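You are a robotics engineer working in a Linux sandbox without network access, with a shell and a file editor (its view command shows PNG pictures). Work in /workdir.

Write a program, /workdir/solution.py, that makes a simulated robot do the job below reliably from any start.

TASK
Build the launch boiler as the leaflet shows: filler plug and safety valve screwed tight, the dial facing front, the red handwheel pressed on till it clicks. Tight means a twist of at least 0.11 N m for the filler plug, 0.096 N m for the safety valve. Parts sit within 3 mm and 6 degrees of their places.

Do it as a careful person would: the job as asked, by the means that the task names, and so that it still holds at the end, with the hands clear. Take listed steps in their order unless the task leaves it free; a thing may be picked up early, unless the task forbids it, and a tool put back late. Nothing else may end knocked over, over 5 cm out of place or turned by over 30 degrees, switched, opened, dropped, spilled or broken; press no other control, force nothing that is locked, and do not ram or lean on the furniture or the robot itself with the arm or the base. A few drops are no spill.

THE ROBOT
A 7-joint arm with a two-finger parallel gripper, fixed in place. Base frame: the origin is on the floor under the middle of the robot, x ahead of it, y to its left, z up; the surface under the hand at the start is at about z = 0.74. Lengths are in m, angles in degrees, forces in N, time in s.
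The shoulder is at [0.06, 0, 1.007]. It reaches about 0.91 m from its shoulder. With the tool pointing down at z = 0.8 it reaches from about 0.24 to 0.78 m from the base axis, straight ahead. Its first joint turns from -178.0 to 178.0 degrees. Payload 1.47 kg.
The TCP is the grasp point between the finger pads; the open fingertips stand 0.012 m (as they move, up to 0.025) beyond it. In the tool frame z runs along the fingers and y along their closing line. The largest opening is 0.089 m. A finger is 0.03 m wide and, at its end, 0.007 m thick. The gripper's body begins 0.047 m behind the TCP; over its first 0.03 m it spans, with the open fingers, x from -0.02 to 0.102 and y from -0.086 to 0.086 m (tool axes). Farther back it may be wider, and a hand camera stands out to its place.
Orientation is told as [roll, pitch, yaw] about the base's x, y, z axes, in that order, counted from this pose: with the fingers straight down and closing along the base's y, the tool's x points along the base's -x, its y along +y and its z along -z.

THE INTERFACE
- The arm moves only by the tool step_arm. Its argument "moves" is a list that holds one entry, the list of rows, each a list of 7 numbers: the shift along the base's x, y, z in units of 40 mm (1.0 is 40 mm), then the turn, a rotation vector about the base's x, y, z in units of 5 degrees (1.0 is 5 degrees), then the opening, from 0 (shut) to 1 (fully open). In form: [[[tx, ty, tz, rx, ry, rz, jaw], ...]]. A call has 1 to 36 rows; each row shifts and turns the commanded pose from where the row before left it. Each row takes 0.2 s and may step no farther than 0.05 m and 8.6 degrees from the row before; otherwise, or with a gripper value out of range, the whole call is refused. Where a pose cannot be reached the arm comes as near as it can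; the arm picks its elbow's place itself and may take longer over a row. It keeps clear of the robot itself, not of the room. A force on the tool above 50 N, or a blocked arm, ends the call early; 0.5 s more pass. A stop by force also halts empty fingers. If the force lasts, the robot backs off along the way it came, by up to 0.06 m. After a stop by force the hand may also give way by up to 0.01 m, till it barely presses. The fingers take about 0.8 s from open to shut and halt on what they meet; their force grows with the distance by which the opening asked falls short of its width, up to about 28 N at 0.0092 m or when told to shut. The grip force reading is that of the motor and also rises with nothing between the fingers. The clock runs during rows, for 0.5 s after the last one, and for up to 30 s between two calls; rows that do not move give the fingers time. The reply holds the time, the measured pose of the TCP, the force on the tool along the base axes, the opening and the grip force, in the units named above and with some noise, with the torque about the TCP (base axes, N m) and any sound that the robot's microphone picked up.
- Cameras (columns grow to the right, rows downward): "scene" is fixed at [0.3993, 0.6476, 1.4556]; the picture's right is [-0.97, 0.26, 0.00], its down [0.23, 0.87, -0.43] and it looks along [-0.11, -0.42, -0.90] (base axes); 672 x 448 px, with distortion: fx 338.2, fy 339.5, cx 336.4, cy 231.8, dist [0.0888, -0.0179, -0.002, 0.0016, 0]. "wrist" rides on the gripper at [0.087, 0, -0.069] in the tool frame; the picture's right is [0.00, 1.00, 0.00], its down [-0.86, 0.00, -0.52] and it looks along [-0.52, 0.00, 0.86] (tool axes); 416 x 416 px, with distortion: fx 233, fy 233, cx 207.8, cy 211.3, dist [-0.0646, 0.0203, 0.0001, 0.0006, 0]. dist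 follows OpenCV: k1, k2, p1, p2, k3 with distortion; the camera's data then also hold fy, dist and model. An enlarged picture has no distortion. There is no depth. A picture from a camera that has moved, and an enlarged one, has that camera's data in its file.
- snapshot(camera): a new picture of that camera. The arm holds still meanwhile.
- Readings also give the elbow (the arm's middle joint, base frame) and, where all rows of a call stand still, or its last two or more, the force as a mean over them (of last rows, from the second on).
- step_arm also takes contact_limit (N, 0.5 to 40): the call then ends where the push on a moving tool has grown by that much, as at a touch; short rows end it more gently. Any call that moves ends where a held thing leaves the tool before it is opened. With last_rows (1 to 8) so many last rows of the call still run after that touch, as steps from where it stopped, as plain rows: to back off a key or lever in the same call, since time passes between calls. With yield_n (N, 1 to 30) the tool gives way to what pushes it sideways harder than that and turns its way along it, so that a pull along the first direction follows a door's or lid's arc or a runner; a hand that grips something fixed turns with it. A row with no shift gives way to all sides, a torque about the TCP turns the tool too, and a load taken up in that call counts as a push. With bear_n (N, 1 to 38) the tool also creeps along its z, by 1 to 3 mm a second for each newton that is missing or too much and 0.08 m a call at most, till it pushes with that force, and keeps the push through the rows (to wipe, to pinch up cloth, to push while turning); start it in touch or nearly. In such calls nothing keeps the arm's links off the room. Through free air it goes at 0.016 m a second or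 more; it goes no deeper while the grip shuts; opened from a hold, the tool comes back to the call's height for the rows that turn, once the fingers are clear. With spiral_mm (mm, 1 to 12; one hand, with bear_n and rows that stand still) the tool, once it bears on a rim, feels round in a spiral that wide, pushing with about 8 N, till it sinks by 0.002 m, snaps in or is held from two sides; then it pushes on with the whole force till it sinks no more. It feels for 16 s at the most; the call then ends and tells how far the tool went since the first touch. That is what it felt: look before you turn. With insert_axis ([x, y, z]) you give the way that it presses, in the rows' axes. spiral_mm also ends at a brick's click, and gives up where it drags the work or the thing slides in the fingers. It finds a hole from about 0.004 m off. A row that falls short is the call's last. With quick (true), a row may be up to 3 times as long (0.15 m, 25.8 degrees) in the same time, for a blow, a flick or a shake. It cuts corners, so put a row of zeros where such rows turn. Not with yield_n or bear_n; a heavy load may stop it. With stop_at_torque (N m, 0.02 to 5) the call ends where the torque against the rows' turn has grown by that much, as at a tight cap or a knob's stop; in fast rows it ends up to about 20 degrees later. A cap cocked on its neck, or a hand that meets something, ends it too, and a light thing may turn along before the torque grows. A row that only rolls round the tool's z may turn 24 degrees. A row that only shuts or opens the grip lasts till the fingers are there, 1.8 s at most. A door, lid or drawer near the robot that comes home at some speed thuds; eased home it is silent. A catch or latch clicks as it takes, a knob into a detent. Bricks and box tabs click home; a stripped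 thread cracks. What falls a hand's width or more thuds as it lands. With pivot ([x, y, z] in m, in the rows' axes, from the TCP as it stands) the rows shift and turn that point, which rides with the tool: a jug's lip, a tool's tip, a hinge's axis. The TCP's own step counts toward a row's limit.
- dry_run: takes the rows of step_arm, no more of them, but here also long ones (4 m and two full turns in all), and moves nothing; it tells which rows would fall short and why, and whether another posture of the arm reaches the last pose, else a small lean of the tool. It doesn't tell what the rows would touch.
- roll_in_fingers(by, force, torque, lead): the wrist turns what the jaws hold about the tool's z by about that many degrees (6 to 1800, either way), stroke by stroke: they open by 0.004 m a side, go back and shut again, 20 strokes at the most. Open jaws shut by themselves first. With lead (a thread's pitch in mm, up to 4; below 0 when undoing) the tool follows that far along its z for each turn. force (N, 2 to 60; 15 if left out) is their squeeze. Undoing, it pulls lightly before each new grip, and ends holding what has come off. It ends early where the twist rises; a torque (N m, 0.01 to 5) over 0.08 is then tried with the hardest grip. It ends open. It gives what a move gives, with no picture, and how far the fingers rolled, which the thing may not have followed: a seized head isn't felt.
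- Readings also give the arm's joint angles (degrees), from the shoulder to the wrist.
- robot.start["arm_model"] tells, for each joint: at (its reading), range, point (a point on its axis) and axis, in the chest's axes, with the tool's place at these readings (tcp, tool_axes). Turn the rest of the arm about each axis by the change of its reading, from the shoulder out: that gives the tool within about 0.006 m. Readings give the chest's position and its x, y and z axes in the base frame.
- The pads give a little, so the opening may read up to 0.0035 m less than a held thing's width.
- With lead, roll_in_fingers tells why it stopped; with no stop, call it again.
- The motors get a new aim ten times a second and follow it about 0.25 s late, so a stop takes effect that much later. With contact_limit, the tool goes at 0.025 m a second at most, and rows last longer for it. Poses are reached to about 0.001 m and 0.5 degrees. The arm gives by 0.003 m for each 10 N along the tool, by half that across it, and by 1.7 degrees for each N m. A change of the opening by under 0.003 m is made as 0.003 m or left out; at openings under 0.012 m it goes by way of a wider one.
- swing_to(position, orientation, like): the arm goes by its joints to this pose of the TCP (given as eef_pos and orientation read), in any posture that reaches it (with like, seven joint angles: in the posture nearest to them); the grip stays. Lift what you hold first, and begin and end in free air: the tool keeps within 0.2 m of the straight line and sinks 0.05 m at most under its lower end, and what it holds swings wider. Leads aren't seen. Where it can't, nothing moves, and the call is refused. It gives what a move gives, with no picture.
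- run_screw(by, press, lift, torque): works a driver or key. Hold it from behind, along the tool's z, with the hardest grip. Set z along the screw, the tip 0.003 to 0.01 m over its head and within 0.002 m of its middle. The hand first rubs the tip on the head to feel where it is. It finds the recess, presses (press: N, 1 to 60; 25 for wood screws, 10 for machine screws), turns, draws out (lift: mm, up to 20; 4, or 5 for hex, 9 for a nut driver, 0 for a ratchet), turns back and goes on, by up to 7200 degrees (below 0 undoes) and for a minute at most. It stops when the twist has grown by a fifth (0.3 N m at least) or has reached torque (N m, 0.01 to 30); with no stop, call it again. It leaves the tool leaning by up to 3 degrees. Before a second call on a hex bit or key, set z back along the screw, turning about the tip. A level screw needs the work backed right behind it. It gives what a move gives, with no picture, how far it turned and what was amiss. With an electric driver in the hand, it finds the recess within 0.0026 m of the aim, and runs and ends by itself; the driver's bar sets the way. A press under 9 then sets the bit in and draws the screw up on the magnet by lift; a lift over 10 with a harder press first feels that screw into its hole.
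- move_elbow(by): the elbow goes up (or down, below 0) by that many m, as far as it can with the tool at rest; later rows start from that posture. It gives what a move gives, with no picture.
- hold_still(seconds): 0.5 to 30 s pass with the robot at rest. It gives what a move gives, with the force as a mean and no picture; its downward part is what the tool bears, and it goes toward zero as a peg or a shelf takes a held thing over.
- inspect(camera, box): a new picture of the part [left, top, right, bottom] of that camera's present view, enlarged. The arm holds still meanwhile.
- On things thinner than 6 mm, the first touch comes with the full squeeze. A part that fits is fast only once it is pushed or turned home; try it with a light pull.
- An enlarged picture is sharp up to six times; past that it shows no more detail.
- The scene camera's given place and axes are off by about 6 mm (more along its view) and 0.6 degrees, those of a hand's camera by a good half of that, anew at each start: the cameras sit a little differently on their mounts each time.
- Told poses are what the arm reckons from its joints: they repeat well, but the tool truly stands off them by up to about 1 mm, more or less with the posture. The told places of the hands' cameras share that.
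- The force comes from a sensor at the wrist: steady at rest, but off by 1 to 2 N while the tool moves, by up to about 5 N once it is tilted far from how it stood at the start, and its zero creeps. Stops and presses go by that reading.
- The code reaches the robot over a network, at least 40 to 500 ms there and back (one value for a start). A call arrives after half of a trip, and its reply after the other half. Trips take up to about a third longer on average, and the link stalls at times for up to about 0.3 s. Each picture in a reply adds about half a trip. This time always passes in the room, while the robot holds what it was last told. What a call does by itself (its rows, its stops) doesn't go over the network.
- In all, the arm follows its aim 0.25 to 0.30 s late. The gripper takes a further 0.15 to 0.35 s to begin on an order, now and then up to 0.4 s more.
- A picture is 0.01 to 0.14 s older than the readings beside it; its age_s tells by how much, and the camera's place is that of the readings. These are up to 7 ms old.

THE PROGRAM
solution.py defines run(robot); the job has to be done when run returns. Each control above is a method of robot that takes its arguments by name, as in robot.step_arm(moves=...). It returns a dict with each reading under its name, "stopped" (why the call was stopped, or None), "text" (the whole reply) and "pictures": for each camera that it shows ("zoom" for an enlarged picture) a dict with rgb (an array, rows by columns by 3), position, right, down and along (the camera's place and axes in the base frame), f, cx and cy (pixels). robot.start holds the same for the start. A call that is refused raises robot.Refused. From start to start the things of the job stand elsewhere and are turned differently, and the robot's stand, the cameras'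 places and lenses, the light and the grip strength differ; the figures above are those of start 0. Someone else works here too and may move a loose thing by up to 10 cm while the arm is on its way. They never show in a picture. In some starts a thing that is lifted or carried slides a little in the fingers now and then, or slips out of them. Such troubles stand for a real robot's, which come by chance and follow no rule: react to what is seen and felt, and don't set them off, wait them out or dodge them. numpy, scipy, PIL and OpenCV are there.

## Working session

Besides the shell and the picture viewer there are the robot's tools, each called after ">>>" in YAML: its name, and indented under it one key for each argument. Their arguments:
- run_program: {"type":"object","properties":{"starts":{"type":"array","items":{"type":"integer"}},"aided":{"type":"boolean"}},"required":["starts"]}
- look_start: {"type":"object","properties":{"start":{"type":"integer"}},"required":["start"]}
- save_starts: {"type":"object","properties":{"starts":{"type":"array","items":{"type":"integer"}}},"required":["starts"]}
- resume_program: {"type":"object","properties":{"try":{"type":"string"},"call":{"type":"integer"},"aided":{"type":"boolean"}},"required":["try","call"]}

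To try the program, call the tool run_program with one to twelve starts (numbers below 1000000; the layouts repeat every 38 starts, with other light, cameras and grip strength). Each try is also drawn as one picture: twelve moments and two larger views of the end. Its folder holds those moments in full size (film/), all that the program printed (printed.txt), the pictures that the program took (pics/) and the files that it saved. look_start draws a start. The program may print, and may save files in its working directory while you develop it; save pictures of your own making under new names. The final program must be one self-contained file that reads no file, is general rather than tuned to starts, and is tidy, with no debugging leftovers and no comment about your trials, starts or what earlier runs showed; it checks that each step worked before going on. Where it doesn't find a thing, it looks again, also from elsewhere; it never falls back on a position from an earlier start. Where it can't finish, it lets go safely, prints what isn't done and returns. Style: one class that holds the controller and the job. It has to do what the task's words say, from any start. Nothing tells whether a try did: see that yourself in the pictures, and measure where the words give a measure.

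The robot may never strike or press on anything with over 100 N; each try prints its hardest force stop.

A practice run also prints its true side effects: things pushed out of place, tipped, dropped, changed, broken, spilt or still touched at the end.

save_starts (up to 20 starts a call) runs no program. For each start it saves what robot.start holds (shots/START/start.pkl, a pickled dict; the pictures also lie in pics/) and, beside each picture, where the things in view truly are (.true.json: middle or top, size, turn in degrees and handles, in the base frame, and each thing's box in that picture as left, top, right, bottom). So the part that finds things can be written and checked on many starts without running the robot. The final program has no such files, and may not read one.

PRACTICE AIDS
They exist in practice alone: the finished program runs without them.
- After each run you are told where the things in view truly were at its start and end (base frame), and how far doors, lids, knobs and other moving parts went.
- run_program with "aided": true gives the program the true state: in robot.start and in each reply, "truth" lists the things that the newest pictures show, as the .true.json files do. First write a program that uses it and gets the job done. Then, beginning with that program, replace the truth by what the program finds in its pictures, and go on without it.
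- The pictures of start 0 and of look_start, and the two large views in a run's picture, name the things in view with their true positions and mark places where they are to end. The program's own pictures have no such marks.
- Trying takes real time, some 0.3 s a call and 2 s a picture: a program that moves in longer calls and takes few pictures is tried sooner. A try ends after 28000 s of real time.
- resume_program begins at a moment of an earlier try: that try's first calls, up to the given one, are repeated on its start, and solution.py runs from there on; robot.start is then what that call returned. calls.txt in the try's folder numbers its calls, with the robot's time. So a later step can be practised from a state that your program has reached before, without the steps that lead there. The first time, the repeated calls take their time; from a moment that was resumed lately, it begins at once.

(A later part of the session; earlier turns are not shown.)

```bash
cd /workdir && sed -n 830,1100p src/50_control.py
```

```text
        self.let_go(opening)
        if part.kind in LOOSE and part.T[2, 2] > 0.9:
            middle = moved(part.T, part.shape.middle)
            upright = swing(part.T[:3, 2], Z) @ pose(rotation=part.T[:3, :3])
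            part.T = self.resting(part, (*middle[:2], moved(part.T, part.shape.cloud)[:, 2].min()), upright)

    # -------------------------------------------------------------- setting parts in

    def hosts(self, part):
        """What a part sits on."""
        return [self.things[name] for name in (HOSTS[part.name], 'separator top')[:1 + (part.kind == 'bend')]]

    def seat(self, part):
        """The pose in which a part is set in: the bend spans two unions, and screws and wheel stand proud at first."""
        hosts = self.hosts(part)
        T = hosts[0].T @ SEATS[part.name]
        if part.kind == 'bend':
            near, far = moved(T, (-20, 0, 0)), moved(hosts[1].T, (0, 0, 17))
            return pose((*(near + far)[:2] / 2, T[2, 3])) @ turn(Z, heading(far - near))
        return T @ shift(z=PROUD.get(part.kind, 0))

    def carry_along(self, thing, T):
        """Gives a thing a new pose, and takes along what is built on it."""
        change, thing.T = T @ inverse(thing.T), T
        for other in self.things.values():
            if other.host == thing.name:
                self.carry_along(other, change @ other.T)

    def sight_round(self, point, *subjects, views=(), detail=None):
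        """Looks at the assembly round a point, and corrects the poses of what is built to how the arm finds them from here."""
        views = [*views, self.look(point + 130 * sphere(20) * (1, 1, 0.3), detail)]
        bedplate, barrel = self.things['bedplate'], self.things['barrel']
        built = list({thing.name: thing for thing in (bedplate, barrel, *subjects) if thing is bedplate or thing.host}.values())
        things = [[thing.shape, thing.T, self.prepare(views, thing), PLAY.get(thing.kind, SNUG)] for thing in built]
        lens = fit_lens(things, [view for thing in things for view in thing[2]], self.lens, (4, 2.5, 1.5, 1, 0.7, 0.5), (1.0, 0.1))
        supports, counts = np.transpose([edge_support(*thing[:3]) for thing in things])
        change = views[0].told @ self.lens @ inverse(views[0].told @ lens)
        middle = subjects[0].T[:3, 3]
        change = pose(moved(change, middle)) @ turn(Z, rotation_vector(change)[2]) @ pose(-middle)
        self.say('assembly', (moved(change, middle) - middle).round(1), 'yaw %.2f' % rotation_vector(change)[2], *['%s %s s%.2f n%d' % (b.name, (departure(b.T, t[1])[:3]).round(1), s, n) for b, t, s, n in zip(built, things, supports, counts)])  # DEV
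        if counts[supports > 0.35].sum() > 60:
            for thing, (_, T, _, _), support in zip(built, things, supports):
                self.carry_along(thing, change @ T if support > 0.35 else thing.T)
        for thing, support, count in zip(built, supports, counts):
            if thing is not bedplate and thing is subjects[0] and support < 0.3 and count > 150:
                self.shaken = True
                raise Setback(f'the {thing.name} was not made out')

    def hover(self, part, plan):
        """Brings the held part just over its seat and aims by sight; gives the seat."""
        above = shift(z=KINDS[part.kind].entry + 12)
        for attempt in range(3):
            tool = above @ self.seat(part) @ plan.spin @ inverse(part.grip)
            if attempt and apart(tool, self.aim) < 3:
                break
            self.travel(tool, 25)
            view = self.check_grip(part)
            self.sight_round(self.seat(part)[:3, 3], *self.hosts(part), views=[view])
        goal = self.seat(part) @ plan.spin
        if self.room_at(goal @ inverse(part.grip), plan.release, self.obstacles()) < -0.5:
            raise Setback(f'the {part.name} has slid too far in the fingers')
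        self.settle_at(above @ goal @ inverse(part.grip), 0.6)
        return goal

    def set_in(self, part, plan):
        """Takes the held part to its seat, works it in and lets it go."""
        entry = KINDS[part.kind].entry
        self.clicked &= part.kind != 'wheel'
        for attempt in range(4):
            goal = self.hover(part, plan)
            self.weigh()
            self.lower(goal, entry)
            if attempt > 1 and self.height_over(goal) > entry - 2:
                self.bear_down(8, 3, spiral_mm=2.5)
                self.lower(goal, entry)
            away = (self.tool @ part.grip - goal)[:3, 3]
            entered = -3 < away[2] < (max(2, entry - 2.5) if attempt else max(2, entry / 2.5)) and np.linalg.norm(away[:2]) < 3.5
            self.say('seated' if entered else 'STUCK', self.where(inverse(goal) @ self.tool @ part.grip, 1), self.force - self.unloaded)  # DEV
            self.ease()
            if entered:
                self.let_go(plan.release)
                part.T = goal
                return
            self.follow([shift(z=entry + 12 - self.height_over(goal)) @ self.tool], step=3)
        raise Setback(f'the {part.name} did not go in')

    def sits(self, part, T, view):
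        """Whether the view shows a part at the pose, and not plainly raised or cocked; None if too little of it is in sight."""
        own = self.prepare([view], part)
        count = len(edges_in_view(part.shape, T, own[0])[0])
        if count < 0.25 * len(visible_edges(part.shape, moved(inverse(T), view.T[:3, 3]))[0]):
            return None
        give = (1.5 if part.kind == 'barrel' else 0.5, 0.5, 2, 2, 2, 30 if KINDS[part.kind].round else 2)
        guesses = [np.eye(4), shift(z=4)] + [about(part.shape.middle, turn(axis, angle)) @ shift(z=3)
                                             for axis in (X, Y) for angle in (6, -6)]
        fits = [fitted(part.kind, T @ guess, own, (2.5, 1.5, 1, 0.7, 0.5), give) for guess in guesses]
        fits.append(fitted(part.kind, T, own, (1.2, 0.7, 0.5), np.divide(give, 8)))
        there = max((one.support for one in fits if self.misfit(part, T, one.T) < 2.2), default=0)
        one = max(fits, key=lambda one: one.support)  # DEV
        self.say('sits', part.name, 's%.2f n%d' % (there, count), 'best %.2f' % one.support, self.where(inverse(T) @ one.T, 1))  # DEV
        return there > max(0.45, max(one.support for one in fits) - 0.12)

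    def misfit(self, part, place, T):
        """How far a pose is from a place, in mm or in steps of two degrees; a round part may be turned at will."""
        turned = np.linalg.norm(rotation_vector(inverse(place) @ T))
        angle = angle_between(place[:3, 2], T[:3, 2]) if KINDS[part.kind].round else turned
        return max(np.linalg.norm(moved(place, part.shape.middle) - moved(T, part.shape.middle)), angle / 2)

    def nearest_place(self, part):
        """The pose in its seat that comes nearest to the part's own."""
        traits, seat = KINDS[part.kind], self.seat(part)
        return min((about_middle(part.kind, seat @ spin, flip) for spin in traits.turns for flip in traits.flips),
                   key=lambda place: apart(place, part.T))

    def is_placed(self, part):
        return self.misfit(part, self.nearest_place(part), part.T) <= 2.2 + PROUD.get(part.kind, 0)

    def check_seat(self, part):
        """Makes sure by sight that a part is in its seat, and counts it as built."""
        host = self.hosts(part)[0]
        for azimuth in (45, -45, 0):
            middle = moved(part.T, part.shape.middle)
            self.go_to_viewpoint(middle, heading(middle) + azimuth, 50, 170 + part.shape.reach, subject=part)
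            self.sight_round(middle, host, detail=0.55)
            place = self.nearest_place(part)
            view = self.look_at(part, place)
            if any(self.sits(part, shift(z=-sunk) @ place, view) for sunk in {0, PROUD.get(part.kind, 0)}):
                part.T, part.host = place, host.name
                return
        raise Setback(f'the {part.name} does not sit in its place')

    def come_down_on(self, part, height, width):
        """Brings the fingertips, opened to the width, straight down to 4 mm over a height on a part that is set in."""
        top = inverse(part.T) @ self.seat(part) @ shift(z=height + tip_reach(width))
        grips = [top @ turn(Z, angle) @ TOOL_DOWN for angle in range(0, 360, 30)]
        postures = [(joints_for(self.arm, part.T @ grip), grip) for grip in grips]
        grip = min(postures, key=lambda one: np.inf if one[0] is None else abs(one[0][6] + 60))[1]
        self.set_opening(width + 10 * (part.kind in TWISTS))
        self.travel(shift(z=40) @ part.T @ grip)
        self.sight_round(part.T[:3, 3], *self.hosts(part))
        if not self.feel_to(shift(z=4) @ part.T @ grip, 4):
            self.follow([shift(z=30) @ self.tool], step=10)
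            raise Setback(f'the fingers met something on the way to the {part.name}')
        return part.T @ grip

    def tighten(self, part):
        """Screws a part that stands in its bush down until it takes well over the twist that is asked for."""
        width, height = {'plug': (22, 11), 'valve': (16, 9)}[part.kind]
        tool = self.come_down_on(part, height, width)
        self.settle_at(tool)
        for _ in range(2):
            try:
                stopped = self.note(self.robot.roll_in_fingers(by=1500, torque=1.45 * TWISTS[part.kind], lead=1.0))['stopped'] or ''
            except self.robot.Refused as refusal:
                stopped = str(refusal)
            if stopped:
                break
        self.say('roll', self.where(inverse(tool) @ self.tool, 1), self.joints[6], stopped, self.reply.get('fingers rolled'), self.reply['text'].partition('heard')[2])  # DEV
        self.let_go(width + 10)
        if 'torque asked' not in stopped:
            raise Setback(f'the {part.name} did not come tight')

    def press_home(self, part):
        """Presses the wheel down with the fingertips, harder each time, until it clicks."""
        tool = self.come_down_on(part, part.shape.high[2], 8)
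        self.settle_at(shift(z=4) @ tool)
        self.weigh()
        self.follow([shift(z=-6) @ tool], step=1, contact_limit=3)
        self.say('touch', (self.tool - tool)[:3, 3].round(1), self.force - self.unloaded)  # DEV
        for force in (14, 21, 28, 36):
            if not self.clicked and (self.tool - tool)[2, 3] > -6:
                self.bear_down(force, 6)
                self.say('press', force, (self.tool - tool)[:3, 3].round(1), self.force - self.unloaded, self.clicked)  # DEV
        self.follow([shift(z=8) @ self.tool], step=2, rest=0)
        self.follow([shift(z=35) @ self.aim], step=12)
        if not self.clicked:
            raise Setback(f'the {part.name} did not click')

    # -------------------------------------------------------------- the job as a whole

    def advance(self, part):
        """Takes a part one move nearer to being built in."""
        self.tag = part.name  # DEV
        views = self.locate(part)
        if not self.is_placed(part):
            plan = self.plan(part)
            if plan is None:
                self.push(part)
                return
            self.say('plan', part.name, 'via' if plan.spin is None else 'final', 'cost %.1f pitch %.0f w%.0f open %.0f/%.0f' % (plan.cost, plan.pitch, plan.width, plan.opening, plan.release), 'tip', moved(inverse(plan.grip), Z * tip_reach(plan.width)).round(1), 'lean %.0f %.0f' % tuple(angle_between((T @ inverse(plan.grip))[:3, 2], -Z) for T in (plan.start, plan.goal)))  # DEV
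            part.tried_holds[plan.width, plan.pitch] += 0.4
            self.pick(part, plan, views)
            if plan.spin is None:
                self.set_down(plan.goal, plan.release)
                return
            self.set_in(part, plan)
            if not self.is_placed(part):
                return
        self.check_seat(part)
        if part.kind in TWISTS:
            self.tighten(part)
        elif part.kind == 'wheel':
            self.press_home(part)
        part.T, part.done, self.dead_ends = shift(z=-PROUD.get(part.kind, 0)) @ part.T, True, []
        self.checkpoint(part.name)  # DEV

    def review(self):
        """Looks the boiler over from several sides, and takes parts that are plainly not in their places as loose again."""
        self.tag = 'review'  # DEV
        self.shaken, bedplate = False, self.things['bedplate']
        verdicts = {part.name: [] for part in self.things.values() if part.done}
        for azimuth in (45, -45, 0):
            doubtful = [self.things[name] for name, seen in verdicts.items() if not any(seen)]
            if not doubtful:
                break
            middle = moved(bedplate.T, (30, 0, 60))
            self.go_to_viewpoint(middle, heading(middle) + azimuth, 50, 300)
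            self.sight_round(middle, bedplate, detail=0.55)
            for part in doubtful:
                verdicts[part.name].append(self.sits(part, part.T, self.look_at(part, part.T)))
        for name, seen in verdicts.items():
            part = self.things[name]
            if not any(seen) and seen.count(False) > 1 and part.doubts < 2:
                print(f'the {name} seems to be out of its place')
                part.done, part.host, part.doubts = False, None, part.doubts + 1

    def unfinished(self):
        return [name for name, _, _ in STEPS if name not in self.things or not self.things[name].done]

    def build(self):
        """Works through the leaflet's steps, trying each again after a setback, and looks the result over."""
        self.tag = 'cal'  # DEV
        self.find_bedplate()
        self.tag = 'sweep'  # DEV
        self.survey()
        while self.unfinished():
            part = self.things[self.unfinished()[0]]
            part.tries += 1
            if part.tries > 20:
                raise Setback(f'the {part.name} could not be put in its place')
            try:
                if self.held is not None:
                    self.set_down(self.held.T, self.held.room)
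                if not self.shaken:
                    part.host = None
                    self.advance(part)
                if self.shaken or not self.unfinished():
                    self.review()
            except Setback as setback:
                print(setback)
                if self.destination is not None:
                    self.dead_ends.append(self.destination)

    def finish(self):
        """Lets go of what is still held, takes the hand clear and tells what is not done."""
        try:
            if self.held is not None:
                self.set_down(self.held.T, self.held.room)
        except Setback as setback:
            print(setback)
        try:
            if self.held is not None:
                self.follow([shift(z=self.table - self.tool[2, 3]) @ self.tool], step=4, contact_limit=3)
                self.let_go(self.held.room)
            self.rise()
        except Setback as setback:
            print(setback)
        print('not done: ' + ', '.join(self.unfinished()) if self.unfinished() else 'the boiler is built')
```

```bash
cd /workdir && cat src/37_search.py dev/keep.py dev/run_many.py
```

```text
def sphere(count):
    k = np.arange(count) + 0.5
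    z, a = 1 - 2 * k / count, k * np.pi * (3 - 5 ** 0.5)
    return np.c_[np.sqrt(1 - z * z) * np.cos(a), np.sqrt(1 - z * z) * np.sin(a), z]


SIGHTS = sphere(300)


@lru_cache(None)
def attitudes(kind):
    """The turns in which a loose part is looked for."""
    if not KINDS[kind].round:
        on_edges = [turn(axis, a)[:3, :3] @ up for axis, up in ((X, Z), (Y, Z), (Z, X)) for a in range(0, 360, 15)]
        ups = [*np.unique(np.round(on_edges, 6), axis=0), *(up for up in sphere(70) if min(abs(up)) > 0.16)]
        yaws = range(0, 360, 15) if kind == 'dial' else range(0, 360 if kind == 'barrel' else 180, 9)
        return np.array([(turn(Z, yaw) @ swing(up, Z))[:3, :3] for up in ups for yaw in yaws])
    level = [turn(Z, a)[:3, 0] for a in range(0, 360, 10)]
    return np.array([swing(Z, axis)[:3, :3] for axis in (Z, -Z, *level, *sphere(170))])


@lru_cache(None)
def template(kind, sight):
    """Edge points, their tangents, skin points and their paints, as a part shows them from one side."""
    shape = SHAPES[kind]
    eye = shape.middle + 400 * SIGHTS[sight]
    points, tangents = visible_edges(shape, eye)
    facing = np.flatnonzero(shape.skin_normals @ SIGHTS[sight] > 0.35)
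    facing = facing[np.linspace(0, len(facing) - 1, 120).astype(int)]
    facing = facing[~hidden(shape, eye, shape.skin[facing])]
    facing = facing[np.linspace(0, len(facing) - 1, 30).astype(int)]
    some = np.linspace(0, len(points) - 1, 70).astype(int)
    return (points[some] - shape.middle, tangents[some], shape.skin[facing] - shape.middle,
            np.array([PAINTS.index(paint) for paint in shape.skin_paints[facing]]))


def patch_about(view, centre, half=110, scale=0.8):
    """A cut-out that faces the centre: the strength of its edges in eight directions, and its paints."""
    sight = unit(view.T[:3, 3] - centre)
    right = unit(np.cross(sight, view.T[:3, 1]))
    axes = np.array([right, np.cross(right, sight)])
    steps = np.arange(-half, half + 1) * scale
    pixels = project(view, centre + np.stack(np.meshgrid(steps, steps), -1) @ axes)
    tones, seen = sample(view.tones, pixels), sample(open_pixels(view), pixels)
    gx, gy = (cv2.Sobel(tones, -1, *order, scale=0.25) for order in ((1, 0), (0, 1)))
    a, b = (gx * gx - gy * gy).sum(2), 2 * (gx * gy).sum(2)
    strength = np.hypot(a, b) ** 0.5
    merit = seen * strength ** 2 / (strength ** 2 + 0.1 ** 2) * (strength > 0.6 * cv2.dilate(strength, np.ones((3, 3))))
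    normal = np.arctan2(b, a)
    edges = [merit * np.maximum(0, -np.cos(normal - k * np.pi / 4)) ** 2 for k in range(8)]
    return SimpleNamespace(sight=sight, axes=axes / scale, half=half, scale=scale, edges=np.array(edges, np.float32),
                           paints=sample(view.paints, pixels).transpose(2, 0, 1) * seen)


def search(kind, centre, lifts, patches, count):
    """The best few poses of a part near the centre, with its lowest point at one of the given heights."""
    shape, turns = SHAPES[kind], attitudes(kind)
    step = max(1.6, shape.reach / 11)
    grid = np.arange(-6, 7) * step
    shifts = np.array([(x, y, z - centre[2]) for x in grid for y in grid for z in lifts if np.hypot(x, y) < 6.3 * step])
    stand = -((shape.cloud[::3] - shape.middle) @ turns[:, 2].T).min(0)
    total, weights = 0, np.float32([1 / 70] * 70 + [0.5 / 30] * 30)
    for patch in patches:
        size, blur = 2 * patch.half + 1, 2 * round(0.4 * step / patch.scale) + 1
        maps = np.array([cv2.blur(cv2.dilate(e, np.ones((blur, blur))), (blur, blur)) for e in patch.edges] + list(patch.paints))
        seen = [template(kind, sight) for sight in ((patch.sight @ turns) @ SIGHTS.T).argmax(1)]
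        points, tangents, skin, paints = (np.array(one) for one in zip(*seen))
        flat = np.einsum('ij,njk->nki', patch.axes, turns)
        along = tangents @ flat
        layers = np.c_[np.rint(np.arctan2(along[..., 1], along[..., 0]) * 8 / np.pi).astype(int) % 8, 8 + paints]
        pixels = np.concatenate([points, skin], 1) @ flat + stand[:, None, None] * patch.axes[:, 2] + patch.half
        index = layers * size * size + np.rint(pixels).astype(int) @ (1, size)
        offsets = np.rint(shifts @ patch.axes.T).astype(int) @ (1, size)
        maps = packed(maps)
        total = total + np.array([weights @ maps.take(row[:, None] + offsets, mode='clip') for row in index])
    found, best = [], total.max(1)
    for _ in range(count):
        n = best.argmax()
        middle = centre + shifts[total[n].argmax()] + Z * stand[n]
        found.append((best[n] / 255 / len(patches), pose(middle, turns[n]) @ pose(-shape.middle)))
        alike = turns[:, :, 2] @ turns[n][:, 2] > 0.88
        if not KINDS[kind].round:
            alike &= turns[:, :, 0] @ turns[n][:, 0] > 0.88
        best[alike] = 0
    return found


def wood_tone(views, board):
    """The board's colour, against which all other colours are judged."""
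    spots = moved(board, [(x, y, 0) for x in range(-320, 410, 8) for y in range(-195, 105, 8)])
    tones = np.vstack([sample(view.tones, project(view, spots[in_sight(view, spots)])[None])[0] for view in views])
    return np.median(tones[tones[:, 0] > np.median(tones[:, 0]) - 0.15], axis=0)


def paint_maps(view, wood):
    """How much each pixel looks like each of the PAINTS."""
    light, red, yellow = tints(view, wood)
    not_green, scarlet = expit((red + 0.32) / 0.03), expit((red - 2 * yellow - 0.8) / 0.1)
    return np.dstack([packed(expit((yellow - 0.15) / 0.04) * expit((yellow + 0.15 - red) / 0.05)),
                      packed(expit((red - 0.25) / 0.05) * expit((red - yellow - 0.08) / 0.05) * (1 - scarlet)),
                      packed(expit((-0.68 - light) / 0.08) * expit((0.02 - yellow) / 0.04) * not_green),
                      packed(expit((-0.13 - yellow) / 0.035) * expit((light + 0.12) / 0.08) * not_green),
                      packed(scarlet), packed(np.full_like(light, 0.6))])


def paint_layers(views, masks, frame, xs, ys, heights):
    """At the heights over the frame, how well the views agree on each paint."""
    layers = {}
    for height in heights:
        total, count = 0, 0
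        for view, mask in zip(views, masks):
            shares, seen = top_view(view, frame @ shift(z=height), xs, ys, view.paints, mask)
            eye = moved(inverse(frame), view.T[:3, 3])
            weight = np.float32(seen * view.f ** 2 / ((xs - eye[0]) ** 2 + (ys[:, None] - eye[1]) ** 2 + eye[2] ** 2))[..., None]
            total, count = total + weight * np.log(shares + 0.08), count + weight
        layers[height] = np.exp((total - 0.75) / (count + 0.3)) - 0.08
    return layers


def blobs(layers, xs, ys, kind):
    """The places, best first, at which a patch of the part's paint and size stands out."""
    size = max(3.5, SHAPES[kind].reach / 4) / (xs[1] - xs[0])
    planes = [layer[..., PAINTS.index(KINDS[kind].paint)] for layer in layers.values()]
    peaks = np.array([cv2.GaussianBlur(p, (0, 0), size) - 0.8 * cv2.GaussianBlur(p, (0, 0), 2 * size + 7) for p in planes])
    best = peaks.max(0)
    rows, columns = np.nonzero((best > 0.02) & (best >= cv2.dilate(best, np.ones((9, 9)))))
    return np.c_[xs[columns], ys[rows], np.array(list(layers))[peaks.argmax(0)[rows, columns]]][np.argsort(-best[rows, columns])]


def perches(kind, views, board, solids):
    """Places on top of what is built at which a patch of the part's paint shows that doesn't belong there."""
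    paint, (xs, ys) = KINDS[kind].paint, (np.arange(-130, 210, 2.0), np.arange(-76, 77, 2.0))
    masks = [uncovered(view, solids, 3, [paint]) & open_pixels(view) for view in views]
    cloud = moved(inverse(board), np.vstack([moved(T, shape.cloud) for shape, T in solids]))
    tree, grid, layers = cKDTree(cloud), np.stack(np.meshgrid(xs, ys), -1), {}
    for height, layer in paint_layers(views, masks, board, xs, ys, range(28, 200, 9)).items():
        near = tree.query(np.dstack([grid, 0 * grid[..., 0] + height]), distance_upper_bound=min(30, SHAPES[kind].reach + 8))[0]
        layers[height] = layer * np.isfinite(near)[..., None]
    return blobs(layers, xs, ys, kind)


def paint_match(shape, T, view):
    """How well the model's paints agree with the picture, and how much of them lies just outside its outline."""
    eye = moved(inverse(T), view.T[:3, 3])
    front = np.flatnonzero(np.einsum('ij,ij->i', shape.normals, shape.faces[:, 0] - eye) < 0)
    front = front[np.argsort(-np.linalg.norm(shape.faces[front].mean(1) - eye, axis=1))]
    scale = np.linalg.norm(eye - shape.middle) / view.f / 0.5
    corners = project(view, moved(T, shape.faces[front])) * scale
    low = corners.min((0, 1)) - 12
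    labels = np.full(np.ceil(corners.max((0, 1)) + 12 - low).astype(int)[::-1], 255, np.uint8)
    for face, paint in zip(np.rint(corners - low).astype(np.int32), shape.paints[front]):
        cv2.fillConvexPoly(labels, face, PAINTS.index(paint))
    pixels = (np.stack(np.meshgrid(*map(np.arange, labels.shape[::-1])), -1) + low) / scale
    paints, seen = sample(view.paints, pixels), sample(open_pixels(view), pixels) > 0.9
    away = cv2.distanceTransform((labels == 255).astype(np.uint8), cv2.DIST_L2, 3)
    inside, round_it = seen & (away == 0), seen & (away > 3) & (away < 9)
    if inside.sum() < 30 or round_it.sum() < 30:
        return None
    return paints[inside, labels[inside]].mean(), paints[round_it, np.bincount(labels[inside]).argmax()].mean()


def hole_match(shape, T, view):
    """A shield mirrors what is round it and is known by its holes: how well they show, and how well those of one upside down."""
    on_rims = cKDTree(HOLES).query(shape.points)[0] < 5
    rims = SimpleNamespace(**{**vars(shape), 'rounds': [], 'points': shape.points[on_rims], 'tangents': shape.tangents[on_rims]})
    support, count = edge_support(rims, T, [view])
    if count < 40 or abs(unit(view.T[:3, 3] - moved(T, shape.middle)) @ T[:3, 1]) < 0.28:
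        return None
    return support, 0.12 + edge_support(rims, T @ about(shape.middle, turn(Y, 180)), [view])[0]


def rate(kind, T, views):
    """How well a pose explains the views: the share of edges found, the paints, and the worth of it all."""
    shape = SHAPES[kind]
    support, count = edge_support(shape, T, views)
    match = hole_match if kind == 'shield' else paint_match
    matches = [m for m in (match(shape, T, view) for view in views) if m is not None]
    inside, outside = np.mean(matches, axis=0) if matches else (0, 0)
    worth = max(0, support - 0.3) * count / len(views) * (inside - outside + 0.1)
    return SimpleNamespace(kind=kind, T=T, views=views, support=support, count=count, inside=inside, outside=outside, worth=worth)


def has_its_paint(one, margin):
    """Whether a rated pose stands out by the part's paint."""
    return one.inside > max(0.35, one.outside + margin)


def fitted(kind, T, views, *how, **options):
    """The rated result of a fit; the views themselves stay as they are."""
    views = [SimpleNamespace(**vars(view)) for view in views]
    return rate(kind, fit(SHAPES[kind], T, views, *how, **options), views)


def best_views(views, centre, count=3):
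    corners = centre + np.array([(0, 0, 0), (20, 20, 10), (-20, 20, 10), (20, -20, 10), (-20, -20, 10)])
    clear = [view for view in views if in_sight(view, corners).sum() >= 4]
    return sorted(clear, key=lambda view: np.linalg.norm(view.T[:3, 3] - centre) / view.f)[:count]


def about_middle(kind, T, step):
    return T @ about(SHAPES[kind].middle, step)


def polished(kind, T, views, reaches=(3, 2, 1.2, 0.7)):
    """The best of the fits that start from the pose, from its mirror poses and from poses a little off."""
    shape = SHAPES[kind]
    along = np.eye(3)[(shape.high - shape.low).argmax()] * shape.reach / 7
    steps = [np.eye(4), turn(X, 180), pose(along), pose(-along), swing(Z, T[2, :3] * np.sign(T[2, 2] + 1e-6))]
    steps += {'valve': [turn(Z, a) for a in (15, 30, 45)], 'dial': [turn(Z, 180)],
              'shield': [shift(x, 0, 2) @ turn(X, 180) for x in (9, -9)],
              'barrel': [about(-shape.middle, turn(X, a)) for a in range(30, 360, 30)]}.get(kind, [])
    fits = [fitted(kind, about_middle(kind, T, step), views, (4, *reaches), (8, 8, 8, 15, 15, 15)) for step in steps]
    return max(fits, key=lambda one: one.worth)


def specks(view, blur):
    """Pixels at which a small patch of edges stands out from smooth ground, but not on shields that are known."""
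    tones = cv2.GaussianBlur(view.tones / np.float32(PACKING[view.tones.dtype]), (0, 0), max(0.3, blur / 8))
    strength = sum((cv2.Sobel(tones, -1, *order, scale=max(1, blur / 5) / 4) ** 2).sum(2) for order in ((1, 0), (0, 1)))
    edges = strength / (strength + 0.09 ** 2)
    peaks = cv2.GaussianBlur(edges, (0, 0), blur) - cv2.GaussianBlur(edges, (0, 0), 1.7 * blur)
    free = open_pixels(view) & uncovered(view, [solid for solid in view.blockers if solid[0] is SHAPES['shield']], 1)
    tops = peaks >= cv2.dilate(peaks, np.ones((2 * round(blur) + 1,) * 2))
    return np.argwhere(tops & (peaks > 0.02) & (free > 0))[:, ::-1].astype(float)


def zigzags(points, blur):
    """The longest runs, of five to nine of the points, that go zigzag in even steps."""
    if len(points) < 9:
        return []
    tree, found, parts = cKDTree(points), [], set()
    runs = np.array([(a, b, c) for a, *near in tree.query(points, 8)[1] for b in near for c in near if b != c])
    area = abs(np.linalg.det(points[runs[:, 1:]] - points[runs[:, :1]]))
    runs = runs[(area > 8 * blur ** 2) & (area < 110 * blur ** 2)]
    for length in range(4, 10):
        gaps, nearest = tree.query(points[runs[:, -1]] + points[runs[:, -2]] - points[runs[:, -3]])
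        runs = np.c_[runs, nearest][gaps < 1.1 * blur]
        found += [tuple(run) for run in runs if length > 4 and run[0] < run[-1]]
        parts |= {tuple(part) for run in runs for part in (run[1:], run[:-1]) if length > 7}
    return [points[list(run)] for run in found if run not in parts]


def shield_guesses(view, level):
    """Poses of a shield at about the level whose holes would lie on specks of the picture, likeliest first."""
    distance = min(600, np.linalg.norm(onto_level(view, view.size / 2, level) - view.T[:3, 3]))
    camera, guesses = np.array([[view.f, 0, view.centre[0]], [0, view.f, view.centre[1]], [0, 0, 1]]), []
    for blur in np.array([2.2, 3.0]) * view.f / distance:
        for run in zigzags(specks(view, blur), blur):
            for first in range(len(HOLES) - len(run) + 1):
                solved = cv2.solvePnPGeneric(HOLES[first:first + len(run)], run, camera, None, flags=cv2.SOLVEPNP_IPPE)
                guesses += [(len(run) - 5 * error[0] / blur, view.T @ pose(place.ravel(), cv2.Rodrigues(rotation)[0]))
                            for rotation, place, error in zip(*solved[1:]) if error[0] < 0.5 * blur]
    return [T for _, T in sorted(guesses, key=lambda one: -one[0]) if -50 < moved(T, HOLES[4])[2] - level < 100]


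def shield_sightings(views, board):
    """Rated poses of a shield anywhere in the views, best first."""
    rated = []
    for view in views:
        singles = [fitted('shield', T, [view], (5, 3, 2, 1.2, 0.7), (12, 12, 12, 20, 8, 8))
                   for T in shield_guesses(view, board[2, 3] + 15)[:20]]
        for one in sorted(singles, key=lambda one: -one.worth)[:2]:
            others = [other for other in best_views(views, moved(one.T, HOLES[4])) if other is not view]
            rated.append(fitted('shield', one.T, [view] + others, (3, 2, 1.2, 0.7)))
    return sorted(rated, key=lambda one: -one.worth)


def sightings(kind, places, views, board):
    """Rated poses of a part near the places, best first."""
    if kind == 'shield':
        return shield_sightings(views, board)
    rough = []
    for place in places:
        own = best_views(views, place)
        if len(own) > 1:
            patches = [patch_about(view, place) for view in own]
            spot = moved(inverse(board), place)
            by_bedplate = beyond(SHAPES['bedplate'], spot[:2]) < 25
            lifts = board[2, 3] + np.arange(-BOARD_THICKNESS, 29 if by_bedplate else 9, 4)
            if by_bedplate and spot[2] > 27:
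                lifts = place[2] + np.arange(-min(SHAPES[kind].reach, 35) - 14, 19, 4)
            found = search(kind, place, lifts, patches, 3 if len(places) > 1 else 8)
            rough += [(score + 0.3 * (rank == 0), T, own) for rank, (score, T) in enumerate(found)]
    rough.sort(key=lambda one: -one[0])
    rated = [fitted(kind, T, own, (5, 3, 2, 1.2, 0.7), (6, 6, 6, 12, 12, 12)) for _, T, own in rough[:28]]
    return sorted(rated, key=lambda one: -one.worth)


def overlap(shape, T, other, other_T):
    """The share of a shape's skin that lies within another shape or falls in with its skin."""
    relative = inverse(other_T) @ T
    p, normals = moved(relative, shape.skin), shape.skin_normals @ relative[:3, :3].T
    near = beyond(other, p) < 2
    nearest = cKDTree(other.skin).query(p[near])[1] if near.any() else []
    over = ((p[near] - other.skin[nearest]) * other.skin_normals[nearest]).sum(1)
    alike = (normals[near] * other.skin_normals[nearest]).sum(1) > 0.5
    return (over < np.where(alike, 2, -1.5)).sum() / len(p)


def clashes(kind, T, solids):
    """Whether a part at the pose would take up the room of one of the (shape, pose) pairs."""
    return any(max(overlap(SHAPES[kind], T, *other), overlap(*other, SHAPES[kind], T)) > 0.25 for other in solids)


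def find_parts(kinds, views, board, xs, ys, known, perched):
    """Finds as many of the parts as the views show, the most telling ones first; if `perched`, also on top of what is built."""
    kinds, found = list(kinds), []
    for least in (0.5, 0.42):
        solids, candidates = known + [(SHAPES[one.kind], one.T) for one in found], []
        layers = paint_layers(views, [uncovered(view, solids, 3) & open_pixels(view) for view in views], board, xs, ys, (-5, 7, 19))
        for kind in set(kinds):
            candidates += sightings(kind, moved(board, blobs(layers, xs, ys, kind)[:KINDS[kind].rivals]), views, board)
            if perched and kind != 'shield':
                candidates += sightings(kind, moved(board, perches(kind, views, board, solids)[:6]), views, board)
        for one in sorted(candidates, key=lambda one: -one.worth):
            shape, taken = SHAPES[one.kind], known + [(SHAPES[other.kind], other.T) for other in found]
            if one.kind in kinds and has_its_paint(one, 0.1) and not clashes(one.kind, one.T, taken):
                one = max(one, polished(one.kind, one.T, one.views), key=lambda one: one.worth)
                if one.support > least:
                    found.append(one)
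                    kinds.remove(one.kind)
                    for view in views:
                        view.blockers.append((shape, one.T))
        if not kinds:
            break
    return found

    def keep(self, view, picture):
        import pickle
        p = dict(picture); p['rgb'] = cv2.imencode('.jpg', p['rgb'].clip(0, 255).astype(np.uint8), [cv2.IMWRITE_JPEG_QUALITY, 96, cv2.IMWRITE_JPEG_SAMPLING_FACTOR, cv2.IMWRITE_JPEG_SAMPLING_FACTOR_444])[1].ravel()
        self.kept = getattr(self, 'kept', -1) + 1
        pickle.dump(dict(picture=p, n=self.kept, tool=view.tool, width=view.width, tag=getattr(self, 'tag', ''), lens=self.lens, mount=self.mount, time=self.reply['time'],
                         truth=self.robot.truth, things={n: t.T for n, t in self.things.items()}, held=self.held and (self.held.name, self.held.grip)), open('log.pkl', 'ab'))

    def mishap(self, part, plan):
        drops = getattr(self, 'drops', {}).get(part.name)
        if drops and plan.spin is not None:
            part.tries = 0; part.tried_holds.clear()
            drops.pop(0)(self, part)

    def dump(self, **more):
        import pickle
        pickle.dump(dict(lens=self.lens, mount=self.mount, table=self.table, wood=getattr(self, 'wood', None), things={n: t.T for n, t in self.things.items()}, start={k: v for k, v in self.robot.start.items() if k != 'pictures'}, **more), open('log.pkl', 'ab'))

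    def say(self, *what):
        print('[%d %.0fs p%d]' % (self.robot.calls, self.reply['time'], getattr(self, 'kept', 0)), *what)

    def where(self, T, raw=False):
        if not raw: T = inverse(self.things['board'].T) @ T
        v = rotation_vector(T)
        return '(%.1f %.1f %.1f | %.1f %.1f %.1f)' % (*T[:3, 3], *(v if raw else (angle_between(T[:3, 2], Z), heading(T[:3, 2]), heading(T[:3, 0]))))

    def checkpoint(self, name):
        import pickle, time
        pickle.dump(dict(checkpoint=name, call=self.robot.calls, state=dict(wood=self.wood)), open('log.pkl', 'ab'))
        import resource
        self.say('== done', name, 'cpu %.0f' % time.process_time(), 'rss %.0f' % (resource.getrusage(0).ru_maxrss / 1024))


class Counted:
    def __init__(self, robot): self._r = robot; self.calls = 0; self.truth = None; self.start = robot.start; self.Refused = robot.Refused
    def __getattr__(self, name):
        f = getattr(self._r, name)
        def call(**k):
            self.calls += 1
            r = f(**k)
            if 'truth' in r: self.truth = r['truth']
            return r
        return call


def logged(robot, job):
    import contextlib, traceback
    np.set_printoptions(precision=2, suppress=True, linewidth=200)
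    b = BoilerBuilder(Counted(robot))
    with open('log.txt', 'w', buffering=1) as f, contextlib.redirect_stdout(f):
        try:
            job(b)
        except Setback as setback:
            print(setback)
        except Exception:
            print('CRASH ' + traceback.format_exc()[-700:])
        b.dump()
        b.finish()
    print('; '.join('%s x%d' % (l.strip(), n) if n > 1 else l.strip() for l, n in Counter(l for l in open('log.txt') if l[0] != '[' and l[:4] != 'lens').items()), b.robot.calls)


def drop_it(rng):
    def drop(b, part):
        seat = b.seat(part)[:3, 3]
        here = (b.tool @ part.grip)[:3, 3]
        share = rng.choice([0, 0, rng.uniform(0, 0.5), rng.uniform(0.3, 0.95)])
        up = rng.uniform(0, 50) if share == 0 else max(20, b.table + (150 if share > 0.5 else 110) - here[2])
        goal = pose((seat - here) * (1, 1, 0) * share + Z * up) @ b.tool
        try:
            if share: b.travel(goal)
            else: b.follow([goal], step=12)
        except Setback:
            pass
        if b.held is None: return
        b.say('DROP', part.name, b.where(b.tool @ part.grip))
        b.opening = min(OPEN, b.width + 8)
        b.step(b.rows_to([pose(rng.normal(size=3) * (4, 4, 0) * k) @ b.aim for k in (0, 1, 2)], b.aim))
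        b.lose_load()
    return drop


def run(robot):
    rng = np.random.default_rng(int(robot.start['pictures']['scene']['rgb'].astype(int).sum()))
    def job(b):
        w = np.array(list(WEIGHTS.values()), float)
        b.drops = {}
        for name in rng.choice(list(WEIGHTS), COUNT, p=w / w.sum()): b.drops.setdefault(str(name), []).append(drop_it(rng))
        print('[', 'drops', {k: len(v) for k, v in b.drops.items()})
        skipped, todo = [], b.unfinished
        b.unfinished = lambda: [n for n in todo() if n not in skipped]
        try:
            while True:
                try:
                    return b.build()
                except Setback as setback:
                    print('GAVE UP', setback)
                    name = b.unfinished()[0]
                    if name in ('barrel', 'saddle 1', 'saddle 2') or 'bedplate' in str(setback): raise
                    gone = [name] + [n for n in HOSTS if HOSTS[n] == name] + ['bend'] * name.startswith('sep')
                    skipped += gone
                    if b.things[name].T is None: b.things[name].T = shift(z=-500); b.things[name].last_seen = None
                    b.find_bedplate = b.survey = lambda: None
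        finally:
            b.unfinished = todo
    logged(robot, job)


COUNT = 9
WEIGHTS = {'burner': 1, 'wick 1': 0.7, 'wick 2': 0.7, 'saddle 1': 1, 'saddle 2': 1, 'shield 1': 1, 'shield 2': 1.2, 'barrel': 1, 'plug': 1, 'valve': 1,
           'dome': 1, 'dial': 1.3, 'wheel': 1, 'separator': 1, 'separator top': 1, 'bend': 3, 'funnel': 1, 'funnel top': 1}
```

```bash
cd /workdir && cat lp.sh; cut -c1-220 runs/025_start172/log.txt | grep -v '] lower' | grep -n -i -E 'separator top|DROP|push|GAVE' | head -50
```

```text
# lp.sh run 'part' : log from the first drop of a part until it is done
cut -c1-${3:-170} runs/$1/log.txt | grep -v '] lower' | awk -v p="$2" '($0 ~ "DROP "p || $0 ~ "the "p" slipped"){on=1} on{print} ($0 ~ "== done "p){on=0}' | grep -v "] assembly" | awk -v p="$2" '!(/] sits/ && $0 !~ "sits "p)'
1:[ drops {'plug': 3, 'burner': 1, 'bend': 1, 'wick 1': 1, 'separator': 1, 'funnel': 1, 'shield 1': 1}
5:[84 74s p25] found separator top (284.0 110.6 -2.3 | 40.7 90.2 48.3) s0.71 i0.86 o0.08
19:[104 150s p29] DROP burner (-282.2 -148.6 97.9 | 0.4 44.5 101.5)
37:[199 325s p44] DROP wick 1 (-65.8 -85.7 138.2 | 0.4 180.0 -90.0)
88:[452 771s p88] DROP shield 1 (-205.2 -40.5 98.2 | 1.1 124.1 0.7)
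131:[658 1140s p125] DROP plug (235.4 -24.6 91.0 | 1.3 65.8 164.8)
150:[756 1291s p154] DROP plug (122.0 31.1 310.8 | 90.0 -113.6 154.6)
250:GAVE UP the plug could not be put in its place
323:[1629 3310s p328] DROP separator (-32.4 27.6 138.2 | 0.1 84.2 -92.0)
356:[1795 3567s p371] gone separator top s0.09 i0.05 o0.02
359:the separator top was not found
360:[1963 3745s p404] found separator top (-24.8 41.8 21.6 | 84.0 -90.7 7.0) s0.52 i0.37 o0.24
361:[1970 3763s p407] located separator top (-29.3 40.6 22.8 | 88.1 -90.0 2.5) s0.62 i0.25 o0.19 moved 4.4
363:the separator top was not found
364:the separator top was not found
367:the separator top was not found
368:the separator top was not found
369:[2319 4138s p482] found separator top (-20.6 41.7 21.0 | 83.6 -91.3 7.0) s0.55 i0.35 o0.21
370:[2327 4159s p485] located separator top (-19.9 40.5 20.6 | 80.4 -93.5 8.8) s0.37 i0.24 o0.26 moved 1.1
371:the separator top was not found
372:the separator top was not found
373:[2529 4370s p530] found separator top (173.4 7.8 -0.3 | 116.3 0.2 116.6) s0.44 i0.57 o0.31
374:[2537 4394s p533] located separator top (194.3 8.0 -7.4 | 74.5 -177.9 108.5) s0.37 i0.33 o0.13 moved 3.9
377:the separator top was not found
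378:[2681 4518s p563] found separator top (-24.8 41.7 20.1 | 83.8 -91.3 6.7) s0.53 i0.36 o0.24
379:[2688 4534s p566] located separator top (-28.0 39.7 17.8 | 84.6 -94.6 2.4) s0.62 i0.22 o0.13 moved 5.1
381:[2767 4597s p581] found separator top (25.0 47.4 51.7 | 91.8 -89.6 -1.7) s0.43 i0.47 o0.36
382:[2774 4619s p584] located separator top (31.6 39.5 70.6 | 43.1 -84.4 35.9) s0.38 i0.20 o0.11 moved 29.9
384:[2835 4686s p599] found separator top (-21.8 21.8 38.2 | 107.3 77.7 14.8) s0.43 i0.30 o0.36
385:[2843 4720s p602] located separator top (-22.9 45.7 32.5 | 75.3 -107.0 7.7) s0.34 i0.27 o0.09 moved 7.7
387:the separator top was not found
388:the separator top was not found
390:[3046 4915s p647] found separator top (-23.7 41.8 19.5 | 83.7 -92.0 6.1) s0.49 i0.37 o0.27
391:[3054 4938s p650] located separator top (-20.8 40.9 21.2 | 94.4 -93.1 -8.8) s0.58 i0.22 o0.13 moved 2.9
392:the separator top was not found
393:[3189 5077s p680] found separator top (178.3 8.9 9.3 | 112.9 0.0 113.5) s0.49 i0.57 o0.35
395:[3197 5099s p683] located separator top (179.6 7.5 15.8 | 119.4 -0.1 118.5) s0.44 i0.48 o0.22 moved 5.4
396:the separator top was not found
397:the separator top was not found
398:[3400 5311s p728] found separator top (-26.8 41.5 23.3 | 84.4 -88.8 8.4) s0.54 i0.34 o0.22
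399:[3408 5330s p731] located separator top (-23.8 39.8 25.4 | 87.6 -89.8 3.3) s0.48 i0.15 o0.10 moved 3.5
400:the separator top was not found
402:[3548 5480s p761] found separator top (-15.9 41.5 34.0 | 92.2 -89.6 -1.9) s0.46 i0.50 o0.38
403:[3556 5512s p764] located separator top (-16.4 42.6 35.0 | 95.5 -89.0 -4.7) s0.53 i0.18 o0.10 moved 1.2
404:the separator top was not found
405:the separator top was not found
406:[3756 5706s p809] found separator top (-24.8 41.4 18.8 | 83.7 -91.3 6.9) s0.50 i0.34 o0.22
407:[3763 5732s p812] located separator top (-29.1 40.9 17.4 | 89.8 -89.0 1.2) s0.57 i0.23 o0.15 moved 4.7
408:[3839 5801s p827] found separator top (21.6 41.9 26.1 | 83.4 -92.0 6.5) s0.45 i0.50 o0.41
409:[3847 5832s p830] located separator top (16.5 41.4 24.1 | 87.1 -92.5 1.3) s0.41 i0.12 o0.08 moved 6.0
```

```bash
cd /workdir && cut -c1-200 runs/025_start173/log.txt | grep -v '] lower' | grep -v assembly | awk '/done dome/{f=1} /done dial/{f=0} f' | head -90
```

```text
[922 2097s p178] == done dome cpu 248 rss 301
[930 2118s p181] located dial (299.4 -23.0 1.2 | 0.9 10.4 -0.0) s0.90 i0.81 o0.06 moved 5.2
[930 2118s p181] plan dial final cost 0.8 pitch 0 w12 open 25/25 tip [ 0.  0. 20.] lean 1 0
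[934 2126s p182] hover (299.4 -22.5 1.1 | 1.0 10.9 -0.1) s0.87 last 0.79
[942 2142s p182] grip w12.0 of 12.2 28.3 [-1.1 -0.3  0. ] [0.5 0.2]
[946 2150s p182] DROP dial (25.2 -6.6 137.1 | 1.4 -3.8 0.2)
the dial slipped out of the fingers
[956 2165s p187] sits saddle 1 s0.82 n101 best 0.85 (-0.3 -0.0 2.3 | 0.5 0.6 0.2)
[957 2165s p188] sits saddle 2 s0.76 n90 best 0.76 (0.1 0.1 -0.7 | 0.1 0.5 -0.4)
[959 2165s p190] sits shield 2 s0.91 n348 best 0.91 (0.3 -0.1 0.8 | -0.1 0.3 0.2)
[960 2165s p191] sits barrel s0.67 n487 best 0.67 (0.0 -0.0 -0.1 | -0.0 -0.1 0.1)
[961 2165s p192] sits plug s0.96 n48 best 0.96 (-0.0 -0.1 0.0 | 0.4 -0.4 -1.4)
[962 2165s p193] sits valve s0.81 n156 best 0.81 (0.0 -0.0 0.1 | 0.1 0.0 0.1)
[963 2165s p194] sits dome s0.89 n135 best 0.89 (0.3 0.1 -0.3 | -0.3 -0.4 -1.2)
[1019 2266s p210] found dial (-14.3 -54.2 8.3 | 87.6 -105.3 165.3) s0.50 i0.66 o0.05
[1027 2318s p213] located dial (-15.6 -54.4 7.8 | 86.5 -103.8 167.1) s0.73 i0.73 o0.12 moved 0.7
[1027 2318s p213] plan dial final cost 6.4 pitch 45 w30 open 43/43 tip [ 0.  -8.  25.5] lean 43 45
[1031 2335s p214] hover (-15.4 -54.8 8.0 | 86.3 -103.7 167.3) s0.73 last 0.73
[1036 2345s p214] grip w30.0 of 30.0 28.2 [-0.8  1.   0.2] [-0.1 -0.4]
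[1041 2356s p215] in hand s0.69 (-0.1 -0.3 -0.5 | 0.1 0.0 0.0)
[1057 2383s p216] STUCK (0.5 -0.5 -6.0 | 0.1 -0.1 0.1) [-0.4 -0.4 -0.1]
[1061 2388s p217] in hand s0.66 (-0.2 0.2 -0.1 | -0.1 0.0 -0.0)
[1076 2415s p218] STUCK (-0.6 0.3 -6.0 | 0.1 0.0 -0.4) [0.2 0.  0.4]
[1081 2421s p219] in hand s0.65 (-0.1 0.1 0.0 | -0.1 0.0 -0.0)
[1096 2448s p220] STUCK (0.2 0.5 -4.1 | -0.0 0.1 0.1) [0.2 0.  0.2]
[1100 2452s p221] in hand s0.65 (-0.1 -0.2 -0.0 | 0.1 0.0 0.0)
[1115 2479s p222] STUCK (-0.4 0.4 -6.0 | -0.1 -0.0 0.1) [ 0.2  0.  -0.1]
the dial did not go in
[1119 2489s p223] in hand s0.67 (0.0 0.1 0.1 | 0.0 -0.0 0.0)
[1148 2546s p226] located dial (-15.0 -53.3 7.7 | 86.6 -103.7 167.1) s0.74 i0.72 o0.12 moved 1.3
[1148 2546s p226] plan dial final cost 6.5 pitch 60 w30 open 43/43 tip [ 0.  -4.8 25.3] lean 30 60
[1152 2559s p227] hover (-14.4 -53.5 7.9 | 86.9 -104.5 166.3) s0.72 last 0.69
[1160 2574s p227] grip w30.0 of 30.0 28.0 [-2.   1.7 -0.6] [-0.9 -0.2]
[1166 2592s p228] in hand s0.83 (0.1 -0.0 -0.3 | 0.1 0.0 0.1)
[1183 2621s p229] STUCK (0.1 -0.1 -6.0 | 0.1 0.1 -0.3) [-0.2  0.1  0.3]
[1187 2626s p230] in hand s0.82 (0.0 0.1 -0.0 | 0.1 0.0 0.1)
[1203 2654s p231] STUCK (-0.5 -0.1 -5.8 | 0.1 0.1 0.1) [ 0.1 -0.1 -0.1]
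[1207 2659s p232] in hand s0.84 (-0.0 -0.1 -0.1 | -0.1 0.0 0.0)
[1220 2683s p233] STUCK (-0.6 0.7 -4.5 | 0.1 -0.0 0.0) [0.  0.3 0.1]
[1224 2688s p234] in hand s0.80 (0.0 0.1 0.0 | -0.0 0.0 0.1)
[1239 2714s p235] STUCK (0.4 -0.6 -5.8 | 0.1 -0.0 -0.1) [-0.1  0.  -0.1]
the dial did not go in
[1244 2733s p236] in hand s0.76 (-0.0 -0.1 -0.0 | -0.1 0.0 0.0)
[1272 2796s p239] located dial (-14.7 -53.8 8.2 | 87.3 -103.5 167.2) s0.73 i0.72 o0.12 moved 0.2
[1272 2796s p239] plan dial final cost 7.2 pitch 45 w30 open 43/43 tip [ 0.  -8.  25.5] lean 44 45
[1276 2809s p240] hover (-14.8 -53.6 7.8 | 87.7 -102.8 167.7) s0.69 last 0.59
[1283 2822s p240] grip w30.0 of 30.0 28.0 [-0.7  0.5 -0.1] [ 0.  -0.1]
[1288 2835s p241] in hand s0.88 (0.3 0.0 -0.1 | 0.0 -0.0 0.2)
[1305 2864s p242] STUCK (0.0 0.7 -5.1 | 0.2 -0.4 0.0) [-0.4  0.1  0. ]
[1309 2869s p243] in hand s0.88 (-0.0 0.2 0.0 | -0.0 -0.0 0.1)
[1324 2895s p244] STUCK (-0.1 0.4 -5.7 | 0.1 0.1 -0.1) [-0.2  0.3  0.6]
[1328 2900s p245] in hand s0.85 (0.0 -0.2 -0.0 | 0.0 0.0 0.1)
[1343 2926s p246] STUCK (0.6 0.0 -4.8 | -0.2 -0.3 0.3) [ 0.1 -0.1  0.3]
[1347 2931s p247] in hand s0.85 (-0.0 0.3 0.0 | -0.0 -0.0 0.0)
[1364 2961s p248] STUCK (0.3 0.6 -5.2 | 0.2 0.2 0.2) [ 0.1 -0.1  0.3]
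the dial did not go in
[1369 2974s p249] in hand s0.81 (0.0 -0.2 -0.0 | -0.0 -0.0 0.0)
[1397 3035s p252] located dial (-13.1 -53.8 8.7 | 89.1 -104.5 165.7) s0.68 i0.69 o0.12 moved 1.3
[1397 3035s p252] plan dial final cost 7.7 pitch 68 w30 open 43/43 tip [ 0.  -2.8 23.9] lean 24 67
[1401 3048s p253] hover (-13.1 -53.9 8.3 | 89.4 -104.3 165.8) s0.67 last 0.67
[1409 3062s p253] grip w30.0 of 30.0 27.5 [-0.5  0.5  0. ] [ 0.2 -0.1]
[1415 3079s p254] in hand s0.79 (0.0 -0.1 -0.0 | -0.0 0.0 -0.0)
[1432 3109s p255] STUCK (-0.7 0.5 -5.7 | -0.1 0.0 -0.1) [0.  0.1 0.2]
[1437 3116s p256] in hand s0.79 (-0.0 -0.0 -0.0 | 0.0 -0.0 -0.0)
[1453 3144s p257] STUCK (-0.1 0.2 -6.2 | -0.2 -0.0 -0.0) [0.  0.  0.3]
[1458 3150s p258] in hand s0.79 (0.0 0.0 -0.0 | 0.1 0.0 0.0)
[1476 3181s p259] STUCK (0.5 -0.3 -5.0 | -0.3 0.1 0.1) [-0.2 -0.1  0.4]
[1480 3186s p260] in hand s0.81 (0.0 0.1 0.0 | 0.0 0.0 -0.0)
[1497 3216s p261] STUCK (-0.2 -0.0 -5.7 | -0.2 0.0 -0.0) [-0.1 -0.2  0.1]
the dial did not go in
[1502 3233s p262] in hand s0.76 (-0.1 -0.1 0.0 | -0.1 0.0 0.0)
[1531 3299s p265] located dial (-12.5 -54.8 8.4 | 89.6 -104.2 165.8) s0.67 i0.70 o0.12 moved 0.5
[1531 3299s p265] plan dial final cost 8.4 pitch 60 w30 open 43/43 tip [ 0.  -4.  24.8] lean 30 60
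[1535 3315s p266] hover (-12.3 -54.8 8.5 | 90.0 -104.0 166.0) s0.70 last 0.76
[1541 3327s p266] grip w29.5 of 30.0 27.7 [-0.8  0.4 -0.1] [ 0.1 -0.2]
[1546 3339s p267] in hand s0.69 (-0.1 -0.1 -0.2 | 0.1 0.0 0.1)
[1563 3368s p268] STUCK (0.6 0.3 -4.1 | -0.0 0.3 0.3) [ 0.1  0.1 -0.2]
[1568 3375s p269] in hand s0.70 (-0.1 0.1 -0.0 | 0.0 0.0 0.1)
[1584 3403s p270] STUCK (-0.1 -0.0 -4.2 | -0.0 0.2 0.2) [-0.3  0.2 -0.2]
[1588 3407s p271] in hand s0.71 (-0.1 -0.0 -0.0 | -0.0 0.0 0.1)
[1605 3437s p272] STUCK (-0.2 -0.4 -4.2 | 0.3 0.3 0.1) [ 0.3 -0.1  0.3]
[1610 3443s p273] in hand s0.71 (-0.0 -0.0 -0.0 | 0.0 -0.0 0.1)
[1625 3469s p274] STUCK (-0.2 -0.1 -4.3 | 0.3 -0.2 0.1) [ 0.1  0.1 -0.1]
the dial did not go in
[1630 3482s p275] in hand s0.73 (-0.0 -0.0 0.0 | 0.1 -0.0 -0.0)
[1631 3486s p275] stopped: stopped in row 5: the force on the tool changed by as much as was asked; the commanded pose now lies on the row's line, as far along as the tool got [-0.9  0.6 -0.8]
[1660 3541s p278] located dial (-12.2 -54.7 6.6 | 90.0 -103.1 166.9) s0.69 i0.72 o0.12 moved 1.6
[1660 3541s p278] plan dial final cost 10.4 pitch 68 w30 open 43/43 tip [ 0.  -1.9 23.5] lean 22 67
[1664 3551s p279] hover (-12.1 -54.7 6.6 | 90.2 -103.2 166.8) s0.67 last 0.64
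[1670 3563s p279] grip w29.5 of 30.0 28.6 [-1.   0.8  0.3] [ 0.1 -0.1]
```

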